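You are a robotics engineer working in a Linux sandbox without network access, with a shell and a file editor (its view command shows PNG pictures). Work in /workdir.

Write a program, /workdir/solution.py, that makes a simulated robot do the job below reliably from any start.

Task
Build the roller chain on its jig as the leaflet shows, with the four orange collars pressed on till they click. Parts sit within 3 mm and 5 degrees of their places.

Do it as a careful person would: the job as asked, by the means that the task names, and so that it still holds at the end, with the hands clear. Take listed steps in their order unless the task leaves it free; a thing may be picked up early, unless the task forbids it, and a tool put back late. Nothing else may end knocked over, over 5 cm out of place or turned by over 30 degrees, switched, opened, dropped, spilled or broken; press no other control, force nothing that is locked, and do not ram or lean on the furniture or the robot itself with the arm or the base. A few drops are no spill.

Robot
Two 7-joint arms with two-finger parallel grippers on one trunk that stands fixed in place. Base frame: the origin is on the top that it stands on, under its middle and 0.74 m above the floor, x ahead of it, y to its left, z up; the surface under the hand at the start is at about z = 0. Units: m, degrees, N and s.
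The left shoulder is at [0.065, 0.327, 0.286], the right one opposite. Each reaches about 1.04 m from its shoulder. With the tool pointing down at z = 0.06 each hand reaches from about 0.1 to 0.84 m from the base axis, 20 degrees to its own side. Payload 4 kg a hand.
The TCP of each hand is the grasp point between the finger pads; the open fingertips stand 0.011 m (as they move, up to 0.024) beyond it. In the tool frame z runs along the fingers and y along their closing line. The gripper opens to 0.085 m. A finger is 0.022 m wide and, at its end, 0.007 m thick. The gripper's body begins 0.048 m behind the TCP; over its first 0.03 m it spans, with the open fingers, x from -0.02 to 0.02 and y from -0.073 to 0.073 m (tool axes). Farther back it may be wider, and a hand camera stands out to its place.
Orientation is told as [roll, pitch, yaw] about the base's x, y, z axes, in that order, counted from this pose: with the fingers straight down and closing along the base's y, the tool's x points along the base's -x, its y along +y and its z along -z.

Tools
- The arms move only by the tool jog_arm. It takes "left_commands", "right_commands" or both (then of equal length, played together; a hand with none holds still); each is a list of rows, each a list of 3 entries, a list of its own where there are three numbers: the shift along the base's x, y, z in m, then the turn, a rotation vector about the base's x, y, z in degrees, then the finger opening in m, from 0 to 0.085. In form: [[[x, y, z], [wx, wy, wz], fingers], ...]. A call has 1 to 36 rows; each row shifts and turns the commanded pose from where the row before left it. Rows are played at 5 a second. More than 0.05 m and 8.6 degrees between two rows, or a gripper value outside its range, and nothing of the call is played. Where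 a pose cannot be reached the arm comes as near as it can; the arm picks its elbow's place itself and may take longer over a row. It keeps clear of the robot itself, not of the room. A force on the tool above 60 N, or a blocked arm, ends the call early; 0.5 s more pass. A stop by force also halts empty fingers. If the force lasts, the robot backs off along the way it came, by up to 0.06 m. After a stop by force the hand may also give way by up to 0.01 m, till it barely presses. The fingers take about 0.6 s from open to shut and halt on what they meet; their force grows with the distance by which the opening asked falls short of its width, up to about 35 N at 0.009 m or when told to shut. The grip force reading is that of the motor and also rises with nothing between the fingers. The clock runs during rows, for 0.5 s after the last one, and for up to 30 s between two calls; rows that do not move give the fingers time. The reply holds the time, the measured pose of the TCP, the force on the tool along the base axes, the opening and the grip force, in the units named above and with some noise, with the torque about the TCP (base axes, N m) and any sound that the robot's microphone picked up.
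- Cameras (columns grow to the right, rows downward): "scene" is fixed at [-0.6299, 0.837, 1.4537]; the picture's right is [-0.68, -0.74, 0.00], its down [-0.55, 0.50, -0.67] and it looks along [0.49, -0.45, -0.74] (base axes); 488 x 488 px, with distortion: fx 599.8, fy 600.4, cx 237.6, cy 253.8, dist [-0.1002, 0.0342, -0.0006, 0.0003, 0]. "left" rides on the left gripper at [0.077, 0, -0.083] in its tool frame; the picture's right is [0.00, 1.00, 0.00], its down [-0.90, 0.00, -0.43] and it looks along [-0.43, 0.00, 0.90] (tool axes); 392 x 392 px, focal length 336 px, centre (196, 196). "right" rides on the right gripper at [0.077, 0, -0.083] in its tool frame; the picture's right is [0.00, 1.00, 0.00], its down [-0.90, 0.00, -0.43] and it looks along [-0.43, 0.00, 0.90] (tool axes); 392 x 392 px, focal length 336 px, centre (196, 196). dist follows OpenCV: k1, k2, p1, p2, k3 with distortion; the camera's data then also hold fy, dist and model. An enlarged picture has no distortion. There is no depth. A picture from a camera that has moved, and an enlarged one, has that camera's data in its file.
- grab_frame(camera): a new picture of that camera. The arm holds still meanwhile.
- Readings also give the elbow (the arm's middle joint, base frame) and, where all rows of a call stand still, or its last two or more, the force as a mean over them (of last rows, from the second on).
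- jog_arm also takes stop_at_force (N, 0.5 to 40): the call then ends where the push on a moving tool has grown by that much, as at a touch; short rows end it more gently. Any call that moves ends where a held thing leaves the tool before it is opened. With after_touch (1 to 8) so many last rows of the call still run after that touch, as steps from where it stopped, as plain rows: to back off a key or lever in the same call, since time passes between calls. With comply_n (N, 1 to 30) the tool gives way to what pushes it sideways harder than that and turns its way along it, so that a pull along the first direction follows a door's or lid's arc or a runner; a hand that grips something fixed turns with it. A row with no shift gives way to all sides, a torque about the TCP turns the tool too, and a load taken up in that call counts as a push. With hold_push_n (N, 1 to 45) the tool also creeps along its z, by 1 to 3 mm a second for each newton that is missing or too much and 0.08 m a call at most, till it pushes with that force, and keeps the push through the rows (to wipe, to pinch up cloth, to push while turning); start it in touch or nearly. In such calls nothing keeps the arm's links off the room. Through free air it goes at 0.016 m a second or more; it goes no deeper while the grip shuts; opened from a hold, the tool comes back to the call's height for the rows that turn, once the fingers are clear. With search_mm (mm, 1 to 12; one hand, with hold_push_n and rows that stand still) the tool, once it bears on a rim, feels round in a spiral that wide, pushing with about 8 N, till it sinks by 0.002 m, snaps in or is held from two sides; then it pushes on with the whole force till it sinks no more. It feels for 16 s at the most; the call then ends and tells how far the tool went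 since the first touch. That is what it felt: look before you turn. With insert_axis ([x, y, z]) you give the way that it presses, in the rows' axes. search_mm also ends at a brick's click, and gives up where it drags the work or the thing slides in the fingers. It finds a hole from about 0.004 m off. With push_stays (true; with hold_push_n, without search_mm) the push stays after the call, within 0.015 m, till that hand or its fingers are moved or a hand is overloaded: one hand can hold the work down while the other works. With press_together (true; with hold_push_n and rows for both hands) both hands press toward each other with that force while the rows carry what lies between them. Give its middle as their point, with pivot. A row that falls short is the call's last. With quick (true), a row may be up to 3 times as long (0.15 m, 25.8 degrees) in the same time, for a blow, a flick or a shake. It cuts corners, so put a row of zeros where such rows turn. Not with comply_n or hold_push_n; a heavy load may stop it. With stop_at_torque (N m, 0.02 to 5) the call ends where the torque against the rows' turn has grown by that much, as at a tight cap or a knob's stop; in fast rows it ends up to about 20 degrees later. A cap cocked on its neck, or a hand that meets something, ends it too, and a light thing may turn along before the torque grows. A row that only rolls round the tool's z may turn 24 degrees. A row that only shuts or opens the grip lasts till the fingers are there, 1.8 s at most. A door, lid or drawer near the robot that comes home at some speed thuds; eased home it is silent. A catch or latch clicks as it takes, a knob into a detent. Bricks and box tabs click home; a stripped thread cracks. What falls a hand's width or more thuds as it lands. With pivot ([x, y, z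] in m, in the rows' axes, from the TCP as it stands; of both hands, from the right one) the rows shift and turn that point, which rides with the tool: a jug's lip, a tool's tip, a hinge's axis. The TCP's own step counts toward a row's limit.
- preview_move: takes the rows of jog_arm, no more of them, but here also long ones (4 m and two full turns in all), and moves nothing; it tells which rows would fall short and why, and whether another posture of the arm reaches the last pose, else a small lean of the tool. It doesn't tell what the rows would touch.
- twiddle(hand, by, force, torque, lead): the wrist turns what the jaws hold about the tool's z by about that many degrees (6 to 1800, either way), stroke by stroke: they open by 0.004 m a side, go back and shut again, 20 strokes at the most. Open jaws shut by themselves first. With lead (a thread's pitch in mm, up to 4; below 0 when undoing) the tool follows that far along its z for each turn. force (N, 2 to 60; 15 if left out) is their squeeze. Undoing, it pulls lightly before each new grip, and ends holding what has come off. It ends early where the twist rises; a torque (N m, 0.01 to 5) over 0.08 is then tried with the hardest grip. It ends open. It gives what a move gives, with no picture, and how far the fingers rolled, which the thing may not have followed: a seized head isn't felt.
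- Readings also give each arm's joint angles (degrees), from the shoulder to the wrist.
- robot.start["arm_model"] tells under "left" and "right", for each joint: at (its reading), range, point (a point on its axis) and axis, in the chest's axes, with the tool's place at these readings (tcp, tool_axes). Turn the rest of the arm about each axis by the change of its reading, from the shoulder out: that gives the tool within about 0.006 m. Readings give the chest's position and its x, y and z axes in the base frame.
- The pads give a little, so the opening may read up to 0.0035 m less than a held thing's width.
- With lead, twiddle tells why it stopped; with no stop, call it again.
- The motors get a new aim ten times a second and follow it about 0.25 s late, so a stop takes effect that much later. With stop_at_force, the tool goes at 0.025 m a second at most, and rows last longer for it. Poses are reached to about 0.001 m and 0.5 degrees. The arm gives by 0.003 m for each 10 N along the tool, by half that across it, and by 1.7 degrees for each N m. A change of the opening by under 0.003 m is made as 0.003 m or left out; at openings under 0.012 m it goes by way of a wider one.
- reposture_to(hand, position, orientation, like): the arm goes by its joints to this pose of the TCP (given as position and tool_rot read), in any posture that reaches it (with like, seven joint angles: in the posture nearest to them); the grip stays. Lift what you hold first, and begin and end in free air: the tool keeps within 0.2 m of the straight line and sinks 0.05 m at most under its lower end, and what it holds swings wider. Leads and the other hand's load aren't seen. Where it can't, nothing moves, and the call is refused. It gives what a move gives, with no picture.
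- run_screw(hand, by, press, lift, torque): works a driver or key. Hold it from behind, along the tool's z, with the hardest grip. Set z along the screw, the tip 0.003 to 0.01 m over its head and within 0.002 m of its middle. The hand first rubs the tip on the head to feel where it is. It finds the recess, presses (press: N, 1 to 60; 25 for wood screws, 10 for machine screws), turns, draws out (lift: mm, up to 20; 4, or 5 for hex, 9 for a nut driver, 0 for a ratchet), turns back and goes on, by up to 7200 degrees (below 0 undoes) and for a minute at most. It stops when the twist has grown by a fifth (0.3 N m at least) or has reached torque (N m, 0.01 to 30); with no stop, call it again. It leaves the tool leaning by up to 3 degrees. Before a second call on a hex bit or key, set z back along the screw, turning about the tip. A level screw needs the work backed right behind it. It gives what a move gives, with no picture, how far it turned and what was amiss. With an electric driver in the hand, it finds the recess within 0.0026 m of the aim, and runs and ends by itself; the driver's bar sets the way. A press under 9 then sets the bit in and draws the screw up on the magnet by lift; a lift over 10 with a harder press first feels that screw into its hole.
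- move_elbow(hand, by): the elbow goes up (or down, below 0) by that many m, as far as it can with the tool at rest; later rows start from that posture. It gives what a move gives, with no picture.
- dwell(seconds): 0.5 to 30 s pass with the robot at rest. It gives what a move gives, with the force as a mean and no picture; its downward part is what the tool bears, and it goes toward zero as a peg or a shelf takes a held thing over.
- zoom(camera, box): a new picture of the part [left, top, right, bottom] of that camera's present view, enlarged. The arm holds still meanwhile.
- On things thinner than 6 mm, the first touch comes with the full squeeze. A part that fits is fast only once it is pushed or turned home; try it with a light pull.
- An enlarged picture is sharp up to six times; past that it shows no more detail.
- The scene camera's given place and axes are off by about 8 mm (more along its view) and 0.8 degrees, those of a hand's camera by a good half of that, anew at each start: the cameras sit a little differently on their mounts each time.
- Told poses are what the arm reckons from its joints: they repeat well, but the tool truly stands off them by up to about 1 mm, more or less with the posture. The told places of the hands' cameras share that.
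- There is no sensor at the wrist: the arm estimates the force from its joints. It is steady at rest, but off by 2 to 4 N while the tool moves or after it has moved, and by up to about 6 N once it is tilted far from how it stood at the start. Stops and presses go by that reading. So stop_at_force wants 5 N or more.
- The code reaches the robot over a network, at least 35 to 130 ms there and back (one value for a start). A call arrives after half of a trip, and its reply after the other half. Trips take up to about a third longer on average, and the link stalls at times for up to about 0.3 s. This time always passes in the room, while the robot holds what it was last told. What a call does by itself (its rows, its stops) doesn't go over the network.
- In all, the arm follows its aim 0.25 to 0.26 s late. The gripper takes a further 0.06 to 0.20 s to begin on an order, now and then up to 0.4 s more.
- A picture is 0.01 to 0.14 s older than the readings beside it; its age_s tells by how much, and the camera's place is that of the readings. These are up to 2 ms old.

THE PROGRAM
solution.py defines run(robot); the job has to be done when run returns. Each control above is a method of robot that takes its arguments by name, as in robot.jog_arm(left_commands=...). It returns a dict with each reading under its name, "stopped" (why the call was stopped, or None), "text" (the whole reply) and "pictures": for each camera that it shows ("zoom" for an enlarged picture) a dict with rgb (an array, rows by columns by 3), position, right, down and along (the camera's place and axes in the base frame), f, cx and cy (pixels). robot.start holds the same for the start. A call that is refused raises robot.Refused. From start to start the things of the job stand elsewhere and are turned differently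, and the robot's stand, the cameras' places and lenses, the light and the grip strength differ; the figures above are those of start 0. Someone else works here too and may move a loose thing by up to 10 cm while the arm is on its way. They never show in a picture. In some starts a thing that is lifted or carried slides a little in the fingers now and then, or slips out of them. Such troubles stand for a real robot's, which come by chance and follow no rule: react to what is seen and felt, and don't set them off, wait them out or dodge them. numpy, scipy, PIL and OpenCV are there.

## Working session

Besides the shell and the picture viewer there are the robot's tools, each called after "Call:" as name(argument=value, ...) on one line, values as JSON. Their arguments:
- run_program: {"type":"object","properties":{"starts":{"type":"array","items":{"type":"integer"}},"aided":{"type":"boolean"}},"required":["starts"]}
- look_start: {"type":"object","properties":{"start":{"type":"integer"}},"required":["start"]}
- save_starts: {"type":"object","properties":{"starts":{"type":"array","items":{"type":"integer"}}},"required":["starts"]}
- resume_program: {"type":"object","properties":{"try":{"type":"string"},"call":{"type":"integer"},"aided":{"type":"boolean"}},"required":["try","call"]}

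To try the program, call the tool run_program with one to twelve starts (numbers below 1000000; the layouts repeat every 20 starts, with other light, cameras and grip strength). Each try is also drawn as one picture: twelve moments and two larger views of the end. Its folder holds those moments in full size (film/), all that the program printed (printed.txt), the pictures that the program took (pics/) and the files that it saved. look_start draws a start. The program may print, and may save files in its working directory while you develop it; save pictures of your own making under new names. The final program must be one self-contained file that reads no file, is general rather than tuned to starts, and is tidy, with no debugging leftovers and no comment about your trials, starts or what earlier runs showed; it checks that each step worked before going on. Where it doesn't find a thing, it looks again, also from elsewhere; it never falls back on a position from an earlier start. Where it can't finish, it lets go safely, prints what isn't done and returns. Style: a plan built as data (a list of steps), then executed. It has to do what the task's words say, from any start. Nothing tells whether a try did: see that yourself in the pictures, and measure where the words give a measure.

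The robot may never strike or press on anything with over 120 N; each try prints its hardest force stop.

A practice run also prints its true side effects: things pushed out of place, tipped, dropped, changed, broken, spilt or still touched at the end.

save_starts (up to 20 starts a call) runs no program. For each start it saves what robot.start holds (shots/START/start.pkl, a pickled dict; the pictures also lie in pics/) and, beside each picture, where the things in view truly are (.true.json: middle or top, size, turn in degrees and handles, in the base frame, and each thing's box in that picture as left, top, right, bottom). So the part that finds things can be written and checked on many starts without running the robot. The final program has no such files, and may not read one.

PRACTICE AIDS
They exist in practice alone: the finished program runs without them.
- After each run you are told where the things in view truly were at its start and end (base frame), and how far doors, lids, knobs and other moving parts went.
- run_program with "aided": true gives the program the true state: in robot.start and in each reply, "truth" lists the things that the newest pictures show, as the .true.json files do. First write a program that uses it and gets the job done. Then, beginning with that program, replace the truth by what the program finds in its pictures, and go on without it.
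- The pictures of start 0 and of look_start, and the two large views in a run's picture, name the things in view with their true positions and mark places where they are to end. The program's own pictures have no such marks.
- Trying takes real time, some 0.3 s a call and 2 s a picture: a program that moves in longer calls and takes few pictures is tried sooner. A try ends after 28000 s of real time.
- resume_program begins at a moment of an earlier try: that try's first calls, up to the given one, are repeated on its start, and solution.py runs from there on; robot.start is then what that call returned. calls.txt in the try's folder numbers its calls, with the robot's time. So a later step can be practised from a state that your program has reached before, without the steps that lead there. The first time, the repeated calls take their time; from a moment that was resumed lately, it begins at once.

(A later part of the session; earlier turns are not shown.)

```bash
cd /workdir; ls; ls src runs; wc -l src/*.py; cat mk.sh; cat src/a_head.py src/b_shapes.py
```

```text
__pycache__
body.py
body_drop.py
devlib.py
ed.py
k2.py
kin.py
layouts.json
mk.sh
mont.py
off.py
pics
plates_near.py
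runs
shots
solution.py
src
start0
t1.py
t10.py
t2.py
t3.py
t4.py
t5.py
t6.py
t7.py
t8.py
t9.py
tmp
runs:
013_start0
013_start19
013_start3
014_start11
015_start11
016_start11
017_start11
017_start20
018_start21
018_start23
018_start26
018_start28
018_start30
018_start33
018_start35
018_start39
019_start22
019_start24
019_start25
019_start27

src:
a_head.py
b_shapes.py
c_parts.py
d_vision.py
dev.py
e_arm.py
f_job.py
g_plan.py
h_work.py
   91 src/a_head.py
  154 src/b_shapes.py
  112 src/c_parts.py
  336 src/d_vision.py
   80 src/dev.py
  195 src/e_arm.py
  170 src/f_job.py
   27 src/g_plan.py
  261 src/h_work.py
 1426 total
#!/bin/sh
cd /workdir && cat src/[a-y]_*.py src/dev.py ${1:-body.py} > solution.py && python3 -m py_compile solution.py && echo built
"""Builds the roller chain on its jig: pins, lower plates, inner links, upper plates, collars, pegs.

Parts are found and measured by fitting outline models to the hand cameras' pictures. Every part is
measured before the grip, again in the fingers, and once more in its seat before the next step begins.
Lengths are in m and angles in degrees; the tables of shapes are in mm.
"""
import functools
import itertools
import math
from collections import namedtuple

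import cv2
import numpy as np
from scipy.spatial.transform import Rotation

MM = 0.001
UP = np.array([0.0, 0.0, 1.0])


class Trouble(Exception):
    """A move or a check that failed; the step that met it may try again."""


# ---------------------------------------------------------------- geometry

def turn(axis, degrees):
    """Rotation matrix about the axis 'x', 'y' or 'z'."""
    c, s = math.cos(math.radians(degrees)), math.sin(math.radians(degrees))
    return np.array({'x': [[1, 0, 0], [0, c, -s], [0, s, c]],
                     'y': [[c, 0, s], [0, 1, 0], [-s, 0, c]],
                     'z': [[c, -s, 0], [s, c, 0], [0, 0, 1]]}[axis], float)


def unit(v):
    return v / np.maximum(np.linalg.norm(v, axis=-1, keepdims=True), 1e-12)


def heading(v):
    return math.degrees(math.atan2(v[1], v[0]))


def level(yaw):
    """The horizontal unit vector with that heading."""
    return turn('z', yaw)[:, 0]


def wrap(angle, period=360.0):
    return (angle + period / 2) % period - period / 2


def apart(a, b):
    """Horizontal distance."""
    return math.hypot(a[0] - b[0], a[1] - b[1])


class Pose:
    """A rigid placement: rotation matrix R and origin t."""

    def __init__(self, t=(0, 0, 0), R=None):
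        self.t = np.array(t, float)
        self.R = np.eye(3) if R is None else np.array(R, float)

    def __mul__(self, other):
        return Pose(self.t + self.R @ other.t, self.R @ other.R)

    def __call__(self, points):
        return np.asarray(points) @ self.R.T + self.t

    def inverse(self):
        return Pose(-self.R.T @ self.t, self.R.T)

    def shifted(self, by):
        return Pose(self.t + by, self.R)

    def nudged(self, twist, axes):
        """Shifted by twist[:3] and turned about its origin by twist[3:] (radians), both in the given axes."""
        return Pose(self.t + axes @ twist[:3], Rotation.from_rotvec(axes @ twist[3:]).as_matrix() @ self.R)

    @property
    def yaw(self):
        return heading(self.R[:, 0])

    @property
    def tilt(self):
        return math.degrees(math.acos(np.clip(self.R[2, 2], -1, 1)))


def difference(start, goal):
    """The shift and the rotation vector that lead from one pose to another."""
    return goal.t - start.t, Rotation.from_matrix(goal.R @ start.R.T).as_rotvec(degrees=True)


# ---------------------------------------------------------------- shapes

def block(z0, z1, r, hx=0.0, hy=0.0, x=0.0, y=0.0):
    """An upright prism on a rectangle of half sizes hx, hy grown by r: a cylinder, a link plate or a box."""
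    return np.array([x, y, hx, hy, r, z0, z1]) * MM


def rim(z, r, hx=0.0, hy=0.0, x=0.0):
    """A level edge with the outline of a block."""
    return block(z, z, r, hx, hy, x)


def rim_points(shape, spacing):
    """Points and tangents along a rim."""
    x, y, hx, hy, r, z, _ = shape
    points, tangents = [], []
    corners = np.array([[hx, hy], [-hx, hy], [-hx, -hy], [hx, -hy]])
    for k in range(4):
        n = max(3, round(r * math.pi / 2 / spacing)) if r else 0
        a = (k + (np.arange(n) + 0.5) / max(n, 1)) * math.pi / 2
        points.append(corners[k] + r * np.c_[np.cos(a), np.sin(a)])
        tangents.append(np.c_[-np.sin(a), np.cos(a)])
        side = corners[(k + 1) % 4] - corners[k]
        n = round(np.linalg.norm(side) / spacing / 2)
        share = (np.arange(n)[:, None] + 0.5) / max(n, 1)
        points.append(corners[k] + r * level(90 * (k + 1))[:2] + share * side)
        tangents.append(np.tile(unit(side), (n, 1)))
    points, tangents = np.vstack(points) + (x, y), np.vstack(tangents)
    return np.c_[points, np.full(len(points), z)], np.c_[tangents, np.zeros(len(points))]


def flank_points(shape, eye, spacing):
    """Points and tangents along the two upright lines where a block's side turns away from the eye."""
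    x, y, hx, hy, r, z0, z1 = shape
    corners = np.array([[hx, hy], [-hx, hy], [-hx, -hy], [hx, -hy]]) + (x, y) - eye[:2]
    reach = np.linalg.norm(corners, axis=1)
    n = int((z1 - z0) / spacing / 1.5)
    if n < 2 or reach.min() < r + 2 * MM:
        return np.zeros((0, 3)), np.zeros((0, 3))
    middle = math.atan2(y - eye[1], x - eye[0])
    bearing = wrap(np.arctan2(corners[:, 1], corners[:, 0]) - middle, 2 * math.pi)
    points = []
    for sign in (1, -1):
        graze = bearing + sign * np.arcsin(r / reach)
        k = np.argmax(sign * graze)
        foot = eye[:2] + math.sqrt(reach[k] ** 2 - r * r) * level(math.degrees(middle + graze[k]))[:2]
        points.append(np.c_[np.tile(foot, (n, 1)), z0 + (np.arange(n) + 0.5) / n * (z1 - z0)])
    return np.vstack(points), np.tile(UP, (2 * n, 1))


def outside(flat, shape):
    """Signed level distance of points from a block's outline."""
    x, y, hx, hy, r = shape[:5]
    beyond = np.abs(flat - (x, y)) - (hx, hy)
    return np.linalg.norm(beyond.clip(0), axis=-1) + beyond.max(-1).clip(None, 0) - r


class Shape:
    """Solid blocks, and the rims and flanks that show as edges in a picture."""

    def __init__(self, blocks, rims=(), flanks=(), spacing=1.2 * MM):
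        self.blocks, self.rims, self.flanks, self.spacing = list(blocks), list(rims), list(flanks), spacing
        sampled = [rim_points(shape, spacing) for shape in rims] or [(np.zeros((0, 3)),) * 2]
        self.points, self.tangents = (np.vstack(part) for part in zip(*sampled))
        extents = np.array([[b[0] + s * (b[2] + b[4]), b[1] + s * (b[3] + b[4]), b[5 if s < 0 else 6]]
                            for b in self.blocks for s in (-1, 1)])
        self.corners = np.array(list(itertools.product(*zip(extents.min(0), extents.max(0)))))
        self.middle, self.size = self.corners.mean(0), np.ptp(self.corners, axis=0)

    @classmethod
    def of(cls, members):
        """One shape made of several, each given with its place."""
        return cls(*([item + (x, y, 0, 0, 0, z, z) for shape, (x, y, z) in members for item in getattr(shape, name)]
                     for name in ('blocks', 'rims', 'flanks')), spacing=0.8 * MM)

    def edges(self, eye):
        parts = [(self.points, self.tangents)] + [flank_points(b, eye, self.spacing) for b in self.flanks]
        return tuple(np.vstack(part) for part in zip(*parts))

    def hides(self, points, eye, grow):
        """Which points lie behind the blocks, grown by so much, as seen from the eye."""
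        hidden = np.zeros(len(points), bool)
        rays = eye - points
        rays[np.abs(rays) < 1e-9] = 1e-9
        for shape in self.blocks:
            x, y, hx, hy, r, z0, z1 = shape
            low = np.array([x - hx - r, y - hy - r, z0]) - grow
            high = np.array([x + hx + r, y + hy + r, z1]) + grow
            a, b = (low - points) / rays, (high - points) / rays
            enter, leave = np.minimum(a, b).max(1).clip(0), np.maximum(a, b).min(1).clip(None, 1)
            k = np.flatnonzero((enter < leave) & ~hidden)
            if len(k):
                steps = enter[k, None] + (leave - enter)[k, None] * np.linspace(0.02, 0.98, 9)
                hidden[k] = outside(points[k, None, :2] + steps[..., None] * rays[k, None, :2], shape).min(1) < grow
        return hidden

    def distance(self, points):
        """Least distance of the points from the blocks; below zero if one lies inside."""
        return min(np.maximum(outside(points[:, :2], b), np.maximum(b[5] - points[:, 2], points[:, 2] - b[6])).min()
                   for b in self.blocks)

    def skin(self):
        """Points on the sides of the blocks, closer together on the thin ones."""
        points = []
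        for shape in self.blocks:
            spacing = np.clip(min(shape[2:4]) + shape[4], 4 * MM, 12 * MM)
            ring = rim_points(shape, spacing / 2)[0]
            for z in np.linspace(shape[5], shape[6], 2 + int((shape[6] - shape[5]) / spacing)):
                points.append(np.c_[ring[:, :2], np.full(len(ring), z)])
        return np.vstack(points)


Body = namedtuple('Body', 'shape pose')


def clearance(body, others):
    """Least distance between a body and the others."""
    points = body.pose(body.shape.skin)
    return min((other.shape.distance(other.pose.inverse()(points)) for other in others), default=math.inf)


def height_range(body):
    heights = body.pose(body.shape.skin)[:, 2]
    return heights.min(), heights.max()


def fingertip(opening):
    """How far the fingertips stand beyond the TCP."""
    return 0.024 - 0.057 + math.sqrt(0.057 ** 2 - (opening / 2 - 0.006) ** 2)


@functools.lru_cache(maxsize=None)
def hand_shape(opening_mm, whole):
    """The fingers in the tool frame; if whole, with the gripper's body, the camera and the wrist."""
    half, tip = opening_mm / 2, fingertip(opening_mm * MM) / MM
    blocks = [part for s in (1, -1) for part in (
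        block(tip - 40, tip, 0.5, 10.5, 3.4, y=s * (half + 3.9)),
        block(tip - 46, tip - 6, 0.5, 8.5, 3, y=s * (half + 10.5)),
        block(-80, tip - 40, 2, 15, 16, y=s * (half + 18)))]
    if whole:
        blocks += [block(-100, -46, 4, 15, min(73, half + 52)), block(-350, -97, 46),
                   block(-125, -80, 3, 11, 17, x=-42), block(-120, -82, 3, 27, 19, x=68),
                   block(-220, -128, 10, 12, 36, x=58)]
    return Shape(blocks)


def fingers(tool, opening):
    return Body(hand_shape(round(opening / MM), False), tool)


def hand(tool, opening):
    return Body(hand_shape(round(opening / MM), True), tool)
```

```bash
cd /workdir; cat src/c_parts.py src/d_vision.py
```

```text
# ---------------------------------------------------------------- the things of the job

def is_dark(r, g, b):
    return (np.maximum(np.maximum(r, g), b) < 105) & (g < 1.25 * r + 12) & (r < 1.3 * b + 12)


def is_orange(r, g, b):
    return (r > 1.33 * g) & (r > 1.6 * b) & (r > 55)


def is_blue(r, g, b):
    return (b > 1.3 * g) & (b > 1.5 * r) & (b > 50)


def is_brass(r, g, b):
    golden, glaring = (g > 0.68 * r) & (g > 1.8 * b), (g > 0.86 * r) & ((g > 1.3 * b) | (g > 205))
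    return (r > 0.85 * g) & (g > 55) & (golden | glaring)


def is_steel(r, g, b):
    return (r > 0.68 * np.maximum(g, b)) & (b > 0.75 * r) & (g > 50)


def is_paper(r, g, b):
    return (r > 0.78 * np.maximum(g, b)) & (b > 0.72 * r) & (g > 125)


def is_wood(r, g, b):
    return (r > 1.1 * g) & (g > 1.1 * b)


def is_table(r, g, b):
    return (r < 0.72 * g) & (g > 35)


def ring(radius, z, count=8):
    return [(radius * level(360 * k / count) + z * UP) * MM for k in range(count)]


def row(z):
    return [np.array([x, y, z]) * MM for x in (-12, 0, 12) for y in (-7, 7)]


class Kind:
    """A kind of part, with its origin in the middle of its foot and its own x along its length.

    colour: the test that the picture passes at the spots. rests: heights of the foot where it is laid out.
    width: across the grip. grip_height: of the grasp point. grip_depth: of the fingertips beyond that point.
    """

    def __init__(self, name, shape, colour, spots, rests, width=0, grip_height=0, grip_depth=0):
        self.name, self.shape, self.colour, self.spots = name, shape, colour, np.array(spots)
        self.rests = [z * MM for z in rests]
        self.width, self.grip_height, self.grip_depth = width * MM, grip_height * MM, grip_depth * MM
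        self.round = abs(shape.size[0] - shape.size[1]) < MM
        self.height = shape.size[2]
        self.opening = self.width + (22 if self.round else 16) * MM


PIN = Kind('pin', Shape(
    [block(0, 4.4, 9.4), block(4.4, 47.1, 5.9), block(48, 48, 0)],
    [rim(4.3, 9.52), rim(4.6, 6), rim(47.1, 6), rim(48, 5.2), rim(48, 3.03), rim(47.35, 2.45)],
    [block(6, 43, 6)], spacing=MM), is_dark, ring(7.8, 4.5), (10, 0), 12, 34, 14)
PLATE = Kind('outer plate', Shape(
    [block(0, 4, 13.5, 25)],
    [rim(4, 13.7, 25), rim(4, 6.5, x=25), rim(4, 6.5, x=-25)], spacing=1.6 * MM),
    is_brass, row(4), (20, 10, 0), 28, 2, 5)
LINK = Kind('inner link', Shape(
    [block(0, 4.3, 13.8, 25), block(27.3, 30.9, 13.8, 25), block(4, 28, 13, x=25), block(4, 28, 13, x=-25)],
    [rim(30.9, 13.9, 25), rim(30.85, 6.6, x=25), rim(30.85, 6.6, x=-25), rim(0.5, 13.85, 25), rim(27.3, 13.82, 25),
     rim(4.3, 13.7, x=25), rim(4.3, 13.7, x=-25)],
    [block(5, 26.5, 13.5, x=25), block(5, 26.5, 13.5, x=-25)], spacing=1.6 * MM),
    is_dark, row(30), (0, 10), 28, 15, 13)
COLLAR = Kind('collar', Shape(
    [block(0, 8.3, 9.9), block(8.3, 9, 9.3)],
    [rim(9, 9.42), rim(8.34, 10), rim(0.3, 10), rim(9, 4.37)],
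    [block(0.5, 8.3, 10)]), is_orange, ring(7, 8), (10, 0), 20, 4.5, 3.3)
PEG = Kind('peg', Shape(
    [block(0, 23, 2.2), block(23, 50.9, 7.4), block(50.9, 53, 5.9)],
    [rim(53, 6), rim(50.9, 7.5), rim(22.9, 7.5)],
    [block(24, 50, 7.5), block(2, 22, 2.2)]), is_blue, ring(3, 46), (13,), 15, 40, 12)
POST = Kind('post', Shape(
    [block(0, 8.8, 11.9), block(8.8, 15.5, 5.6), block(15.5, 21, 3.7)],
    [rim(8.85, 12.05), rim(21, 3.74), rim(8.85, 5.7)],
    [block(9, 15.5, 5.68), block(0.5, 8.5, 12)]), is_steel, ring(9, 8.8), (18,))
SPIKE = Kind('spike', Shape(
    [block(0, 13, 2.2), block(13, 17.2, 0.7)],
    [rim(17.2, 0.77), rim(0.2, 2.3)], [block(0.5, 13, 2.27)], spacing=0.5 * MM), is_steel, ring(1, 8), (18,))
PARTS = (PIN, PLATE, LINK, COLLAR, PEG)

TRAY_TOP = 10 * MM
JIG_TOP = 18 * MM
JIG_BAR = Shape([block(0, 18, 0, 160, 32)])
FIXTURES = {'post A': (POST, -125), 'spike 1': (SPIKE, -75), 'spike 2': (SPIKE, -25),
            'spike 3': (SPIKE, 25), 'spike 4': (SPIKE, 75), 'post B': (POST, 125)}
JIG_PEGS = Shape.of([(kind.shape, (along * MM, 0, JIG_TOP)) for kind, along in FIXTURES.values()])

STAND_WIDTH, STAND_SLANT = 0.42, 55
STAND_FACE = Shape([block(-12, 0, 0, 150, 212, x=150)])
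STAND_BACK = Shape([block(0, 245, 0, 15, 212, x=185), block(0, 10, 0, 100, 212, x=100)])

Part = namedtuple('Part', 'kind pose')
Part.shape = property(lambda part: part.kind.shape)
Part.middle = property(lambda part: part.pose(part.kind.shape.middle))


def overlap(part, other):
    """Whether two parts cover the same ground, so that only one of them can be real."""
    hulls = [cv2.convexHull((p.pose(p.shape.skin)[:, :2] / MM).astype(np.float32)) for p in (part, other)]
    return cv2.intersectConvexConvex(*hulls)[0] > 0.15 * min(map(cv2.contourArea, hulls))

# ---------------------------------------------------------------- vision

Fit = namedtuple('Fit', 'pose score count')


FOCAL, PIXELS = 336.1, 392
CAMERA_ON_TOOL = Pose((0.077, 0, -0.083), turn('y', -25.5) @ turn('z', 90))


class Sight:
    """What a hand camera at some place can see past its own fingers."""

    def __init__(self, tool, mount, opening, focal=FOCAL, centre=(PIXELS / 2, PIXELS / 2)):
        self.tool, self.fingers = tool, fingers(tool, opening + 2.4 * MM)
        self.focal, self.centre = focal, np.array(centre) - 0.5
        self.set_mount(mount)

    def set_mount(self, mount):
        """Places the camera: the mount is how it sits off its nominal place on the tool."""
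        self.camera = self.tool * CAMERA_ON_TOOL * mount

    def project(self, points):
        local = self.camera.inverse()(points)
        depth = np.maximum(local[..., 2], 1e-3)
        return self.centre + self.focal * local[..., :2] / depth[..., None], depth

    def ray(self, pixels):
        flat = (np.asarray(pixels, float) - self.centre) / self.focal
        return np.concatenate([flat, np.ones_like(flat[..., :1])], axis=-1) @ self.camera.R.T

    def at_height(self, pixels, z):
        ray = self.ray(pixels)
        return self.camera.t + ray * ((z - self.camera.t[2]) / np.minimum(ray[..., 2:], -1e-3))

    def clear(self, points, others=(), margin=3):
        """Which points are in the picture and hidden neither by the fingers nor by the other bodies."""
        pixels, depth = self.project(points)
        clear = (depth > 0.02) & (pixels.min(1) > margin) & (pixels.max(1) < PIXELS - 1 - margin)
        for body, grow in [(self.fingers, 1.2 * MM)] + [(other, -0.1 * MM) for other in others]:
            back = body.pose.inverse()
            clear[clear] = ~body.shape.hides(back(points[clear]), back(self.camera.t), grow)
        return clear

    def outline(self, body, others=()):
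        """The body's visible edge points: places, pixels, unit normals in the picture, depths."""
        points, tangents = body.shape.edges(body.pose.inverse()(self.camera.t))
        points, tangents = body.pose(points), tangents @ body.pose.R.T
        keep = self.clear(points, [body, *others])
        points, tangents = points[keep], tangents[keep]
        pixels, depth = self.project(points)
        along = unit(self.project(points + 1e-4 * tangents)[0] - pixels)
        return points, pixels, np.c_[-along[:, 1], along[:, 0]], depth


class View(Sight):
    """A hand camera's picture."""

    def __init__(self, picture, mount, tcp, opening):
        axes = np.column_stack([picture['right'], picture['down'], picture['along']])
        tool = Pose(tcp, Rotation.from_matrix(axes).as_matrix() @ CAMERA_ON_TOOL.R.T)
        super().__init__(tool, mount, opening, picture['f'], (picture['cx'], picture['cy']))
        rgb = np.asarray(picture['rgb'], np.float32)
        self.rgb = cv2.GaussianBlur(rgb, (0, 0), 0.8)
        self.smooth = cv2.GaussianBlur(20 * np.sqrt(rgb + 12), (0, 0), 0.8)
        self.fields = {}

    def colours(self, points):
        """Red, green and blue where the points show."""
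        return self.sample(self.rgb, self.project(points)[0]).T

    def sample(self, image, pixels):
        flat = pixels.reshape(len(pixels), -1, 2).astype(np.float32)
        values = cv2.remap(image, flat[..., 0], flat[..., 1], cv2.INTER_LINEAR, borderMode=cv2.BORDER_REPLICATE)
        return values.reshape(*pixels.shape[:-1], -1)

    def edge_offsets(self, pixels, normals, width):
        """For each point, the offset in pixels to the likeliest edge along its normal, and that edge's weight."""
        reach = math.ceil(width) + 2
        steps = np.arange(-reach, reach + 1.0)
        tangents = np.c_[normals[:, 1], -normals[:, 0]]
        line = pixels[:, None] + steps[:, None] * normals[:, None]
        profile = sum(self.sample(self.smooth, line + k * tangents[:, None]) for k in (-1.5, 0, 1.5)) / 3
        slope = np.linalg.norm(profile[:, 2:] - profile[:, :-2], axis=2) / 2
        before, here, after = slope[:, :-2], slope[:, 1:-1], slope[:, 2:]
        steps = steps[2:-2]
        merit = np.sqrt(here) * ((here >= before) & (here > after)) * np.exp(-(steps / width) ** 2)
        rows, best = np.arange(len(pixels)), merit.argmax(1)
        a, b, c = before[rows, best], here[rows, best], after[rows, best]
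        offsets = steps[best] + (0.5 * (a - c) / np.minimum(a - 2 * b + c, -1e-6)).clip(-0.5, 0.5)
        return offsets, (merit.max(1) > 0) * b ** 2 / (b ** 2 + 4.0 ** 2)

    def field(self, shrink):
        """Edge directions as doubled angles, of length up to 1, in the picture shrunk by a whole factor."""
        if shrink not in self.fields:
            side = PIXELS // shrink
            small = cv2.resize(self.smooth[:side * shrink, :side * shrink], (side, side), interpolation=cv2.INTER_AREA)
            dx, dy = (cv2.Sobel(small, cv2.CV_32F, *order, scale=1 / 8) for order in ((1, 0), (0, 1)))
            xx, yy, xy = (dx * dx).sum(2), (dy * dy).sum(2), (dx * dy).sum(2)
            field = np.dstack([xx - yy, 2 * xy]) / (xx + yy + 5.0 ** 2)[..., None]
            self.fields[shrink] = cv2.GaussianBlur(field, (0, 0), 0.6)
        return self.fields[shrink]


def doubled(normals):
    return np.c_[normals[:, 0] ** 2 - normals[:, 1] ** 2, 2 * normals[:, 0] * normals[:, 1]]


def sweep(view, shape, poses, reach, others=(), slide=UP, least=0.1):
    """Tries the poses at all shifts up to reach, square to slide; returns the peaks (merit, pose), best first."""
    found = []
    for pose in poses:
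        points, pixels, normals, depth = view.outline(Body(shape, pose), others)
        if len(points) < 12:
            continue
        scale = view.focal / depth.mean()
        shrink = max(1, round(scale * shape.spacing / 2))
        span = math.ceil(reach * scale / shrink)
        cells = np.round((pixels + 0.5) / shrink - 0.5).astype(int)
        low, high = cells.min(0), cells.max(0) + 1
        template = np.zeros((*(high - low)[::-1], 2), np.float32)
        np.add.at(template, tuple((cells - low).T[::-1]), doubled(normals) / (len(points) + 8))
        field = np.pad(view.field(shrink), ((span, span + 2), (span, span + 2), (0, 0)))
        merit = cv2.matchTemplate(field[low[1]:high[1] + 2 * span, low[0]:high[0] + 2 * span], template, cv2.TM_CCORR)
        window = np.ones((2 * round(8 * MM * scale / shrink) + 1,) * 2, np.uint8)
        v, u = np.nonzero((merit > least) & (merit >= cv2.dilate(merit, window)))
        middle = points.mean(0)
        rays = view.ray(view.project(middle)[0] + shrink * np.c_[u - span, v - span])
        moved = view.camera.t + rays * ((middle - view.camera.t) @ slide / (rays @ slide))[:, None]
        found += [(value, pose.shifted(place - middle)) for value, place in zip(merit[v, u], moved)]
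    return sorted(found, key=lambda item: -item[0])


def edge_equations(view, body, others, width):
    """One equation for each edge point: place, its pull per m of shift, offset in m, weight and agreement."""
    points, pixels, normals, depth = view.outline(body, others)
    if len(points) == 0:
        return points, points, depth, depth, depth
    scale = view.focal / depth
    window = max(1.8, width * scale.mean())
    offsets, strength = view.edge_offsets(pixels, normals, window)
    slant = (normals * (pixels - view.centre)).sum(1) / view.focal
    pull = np.c_[normals, -slant] @ view.camera.R.T
    weight = strength / (1 + (offsets / (0.45 * window)) ** 2) ** 2
    aligned = (view.sample(view.field(1), pixels + offsets[:, None] * normals) * doubled(normals)).sum(1) > 0.05
    agreement = strength * aligned / (1 + (offsets / np.maximum(1.0, 0.28 * MM * scale)) ** 4)
    return points, pull, offsets / scale, weight, agreement


def twist_rows(points, pull, origin, axes):
    return np.c_[pull @ axes, np.cross(points - origin, pull) @ axes]


def spread(shift, angle):
    """How far a pose is expected to be off: three shifts in mm and three turns in degrees."""
    return np.r_[np.array(shift) * MM, np.radians(angle)]


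EDGE_NOISE = 0.25 * MM
WIDTHS = (1.5 * MM, 1.0 * MM, 0.7 * MM, 0.5 * MM, 0.35 * MM, 0.35 * MM)
STANDING = spread((10, 10, 0.4), (0.1, 0.1, 10))
SPOTTED = spread((10, 10, 2), (0.1, 0.1, 10))
IN_HAND = spread((2.5, 0.7, 5), (1, 5, 1))


def refine(views, shape, pose, sigma=STANDING, others=(), axes=np.eye(3), widths=WIDTHS):
    """Fits a shape's edges to the pictures' edges; the score is the share of them that was found."""
    total, agreement = np.zeros(6), []
    for width in widths:
        parts = [edge_equations(view, Body(shape, pose), others, width) for view in views]
        points, pull, offset, weight, agreement = (np.concatenate(part) for part in zip(*parts))
        rows = twist_rows(points, pull, pose.t, axes)
        weighted = rows.T * weight / EDGE_NOISE ** 2
        step = np.linalg.solve(weighted @ rows + np.diag(sigma ** -2), weighted @ offset - total / sigma ** 2)
        total += step
        pose = pose.nudged(step, axes)
    return Fit(pose, sum(agreement) / (len(agreement) + 5), len(agreement))



def has_colour(view, part, others=()):
    """Whether most of the part's spots that are in sight show its colour."""
    spots = part.pose(part.kind.spots)
    spots = spots[view.clear(spots, others)]
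    return len(spots) > 1 and part.kind.colour(*view.colours(spots)).mean() >= 0.5


def standing_poses(kind, place):
    """The ways in which a part may stand at a place."""
    yaws = [0] if kind.round else range(0, 180, 6)
    heights = (kind.rests[0], 4 * MM) if kind is PLATE else kind.rests[:1]
    return [Pose((place[0], place[1], z), turn('z', yaw)) for z in heights for yaw in yaws]


def set_down(view, part, height):
    """The part as it fits the view best with its lowest point at a known height."""
    rise = height - height_range(part)[0]
    middle = view.at_height(view.project(part.middle)[0], part.middle[2] + rise)
    return Part(part.kind, refine([view], part.shape, part.pose.shifted(middle - part.middle), STANDING).pose)


def on_tray(view, part):
    """Whether the wood of a tray shows round the part."""
    skin = part.pose(part.shape.skin)
    ground = (skin + 0.008 * unit((skin - part.middle) * (1, 1, 0))) * (1, 1, 0) + TRAY_TOP * UP
    ground = ground[view.clear(ground, [part])]
    return len(ground) > 0 and is_wood(*view.colours(ground)).mean() > 0.4


def scan(view, kind, others=(), poses=standing_poses, least=0.58):
    """All parts of a kind that a picture shows, as fits, best first."""
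    tile = PIXELS // 4
    wanted = kind.colour(*view.rgb.transpose(2, 0, 1))
    peaks = []
    for u, v in itertools.product(range(0, PIXELS, tile), repeat=2):
        rows, columns = np.nonzero(wanted[v:v + tile, u:u + tile])
        pixels = np.c_[columns + u, rows + v][::1 + len(rows) // 200]
        places = view.at_height(pixels, kind.rests[0] + kind.spots[0, 2])
        places = places[view.clear(places, others)]
        if len(places) >= 8:
            low, high = places.min(0), places.max(0)
            peaks += sweep(view, kind.shape, poses(kind, (low + high) / 2), (high - low).max() / 2 + 0.012, least=0.3)
    fits, tried = [], []
    for _, pose in sorted(peaks, key=lambda item: -item[0]):
        part = Part(kind, pose)
        if sum(apart(part.middle, place) < 0.016 for place in tried) < 3 and has_colour(view, part, others):
            tried.append(part.middle)
            fit = refine([view], kind.shape, pose, SPOTTED, others)
            if fit.score > least and fit.count > 0.3 * len(kind.shape.points):
                fits.append(fit)
                tried += [part.middle] * 2
    return sorted(fits, key=lambda fit: -fit.score)


def locate(views, shape, poses, reach, sigma, others=(), axes=np.eye(3)):
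    """The best fit that begins near one of the poses, of which the first is the likeliest."""
    def merit(fit):
        shift, twist = difference(poses[0], fit.pose)
        surprise = np.linalg.norm(np.r_[shift @ axes, np.radians(twist) @ axes] / sigma)
        return fit.score - 0.02 * min(surprise, 3)

    peaks = sweep(views[-1], shape, poses, reach, others, axes[:, 2])
    fits = [refine(views, shape, pose, sigma, others, axes) for pose in poses[:1] + [pose for _, pose in peaks[:5]]]
    fits += [refine(views, shape, max(fits, key=merit).pose, sigma, others, axes)]
    return max(fits, key=merit)


def locate_held(view, part):
    """Where a part is that may have slid and tipped between the fingers."""
    def search(pose, reach, pitches, slides):
        point = Pose(pose(part.kind.grip_height * UP), view.tool.R)
        poses = [point * Pose(z * MM * UP, turn('y', pitch)) * point.inverse() * pose
                 for pitch in sorted(pitches, key=abs) for z in sorted(slides, key=abs)]
        return locate([view], part.shape, poses, reach, IN_HAND, axes=view.tool.R)

    near = 0.008, range(-8, 9, 2), range(-3, 13, 3)
    nearer = 0.004, range(-5, 6), np.arange(-4.5, 5, 1.5)
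    far = 0.02, range(-48, 49, 3), range(-12, 21, 4)
    best = Fit(part.pose, 0, 0)
    for extent in (near, nearer, far, nearer):
        fit = search(best.pose if extent is nearer else part.pose, *extent)
        best = max(best, fit, key=lambda fit: fit.score)
        if best.score > 0.7:
            break
    return best


def find_stand(views):
    """The leaflet on its stand, as two bodies, from the corners of the paper that the views show on the table."""
    x, y = np.mgrid[0.1:0.8:0.005, -0.6:0.9:0.005]
    grid = np.c_[x.ravel(), y.ravel(), np.zeros(x.size)]
    paper, table = np.zeros((2, len(grid)), bool)
    for view in views:
        seen = view.clear(grid)
        colours = view.colours(grid[seen])
        paper[seen] |= is_paper(*colours)
        table[seen] |= is_table(*colours)
    mask = (paper & ~table).reshape(x.shape).astype(np.uint8)
    mask = cv2.morphologyEx(mask, cv2.MORPH_CLOSE, np.ones((3, 3), np.uint8))
    mask = cv2.morphologyEx(mask, cv2.MORPH_OPEN, np.ones((3, 3), np.uint8))
    count, labels = cv2.connectedComponents(mask)
    best, stand = 0.08, []
    for label in range(1, count):
        cells = grid[labels.ravel() == label]
        left, right = (cells[np.argmax(side * cells[:, 1] - cells[:, 0])] for side in (1, -1))
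        if len(cells) > 200 and abs(apart(left, right) - STAND_WIDTH) < best:
            best = abs(apart(left, right) - STAND_WIDTH)
            foot = Pose((left + right) / 2, turn('z', heading(left - right) - 90))
            stand = [Body(STAND_FACE, foot * Pose(R=turn('y', -STAND_SLANT))), Body(STAND_BACK, foot)]
    return stand


def jig_parts(pose):
    """The posts and spikes of a jig whose middle stands on the table at that pose."""
    return {name: Part(kind, pose * Pose((along * MM, 0, JIG_TOP))) for name, (kind, along) in FIXTURES.items()}


def find_jig(views):
    """The jig, as the pair of posts that has the right distance and the bar beneath it; None if there is none."""
    posts = [(fit, view) for view in views for fit in scan(view, POST)]
    best, jig = 0.0, None
    for (a, view_a), (b, view_b) in itertools.combinations(posts, 2):
        if abs(apart(a.pose.t, b.pose.t) - 0.25) < 0.02:
            pose = Pose((a.pose.t + b.pose.t) / 2 * (1, 1, 0), turn('z', heading(a.pose.t - b.pose.t)))
            line = pose(np.array([[x, 0, 18] for x in range(-150, 151, 10)]) * MM)
            steel = np.concatenate([is_steel(*view.colours(line[view.clear(line)])) for view in (view_a, view_b)])
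            merit = (a.score + b.score) * steel.mean() ** 2
            if steel.mean() > 0.5 and merit > best:
                best, jig = merit, pose
    return jig


def calibrate(views, jig):
    """The camera's mount and the jig's pose, from views of the jig that were taken with the nominal mount."""
    heights = [jig.shifted(z * MM * UP) for z in (0, -5, 5, -10, 10)]
    loose = spread((10, 10, 10), (0.1, 0.1, 3))
    seen = [locate([view], JIG_PEGS, heights, 0.025, loose).pose for view in views]
    sigma = np.r_[spread((20, 20, 0.3), (0.01, 0.01, 3)), spread((8, 8, 8), (0.6, 0.6, 0.6))]
    mount, total = Pose(), np.zeros(12)
    for width in (0.5 * MM,) * 2 + WIDTHS:
        normal, target, scores = np.diag(sigma ** -2), -total / sigma ** 2, []
        for view, apparent in zip(views, seen):
            points, pull, offset, weight, agreement = edge_equations(view, Body(JIG_PEGS, apparent), (), width)
            offset = offset + (pull * (points - (jig * apparent.inverse())(points))).sum(1)
            rows = np.c_[twist_rows(points, pull, jig.t, np.eye(3)),
                         -twist_rows(points, pull, view.camera.t, view.tool.R @ CAMERA_ON_TOOL.R)]
            weighted = rows.T * weight / EDGE_NOISE ** 2
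            normal, target = normal + weighted @ rows, target + weighted @ offset
            scores.append(sum(agreement) / (len(agreement) + 5))
        step = np.linalg.solve(normal, target)
        total += step
        jig, mount = jig.nudged(step[:6], np.eye(3)), mount.nudged(step[6:], np.eye(3))
        for view in views:
            view.set_mount(mount)
        seen = [jig] * len(views)
    return mount, jig, scores
```

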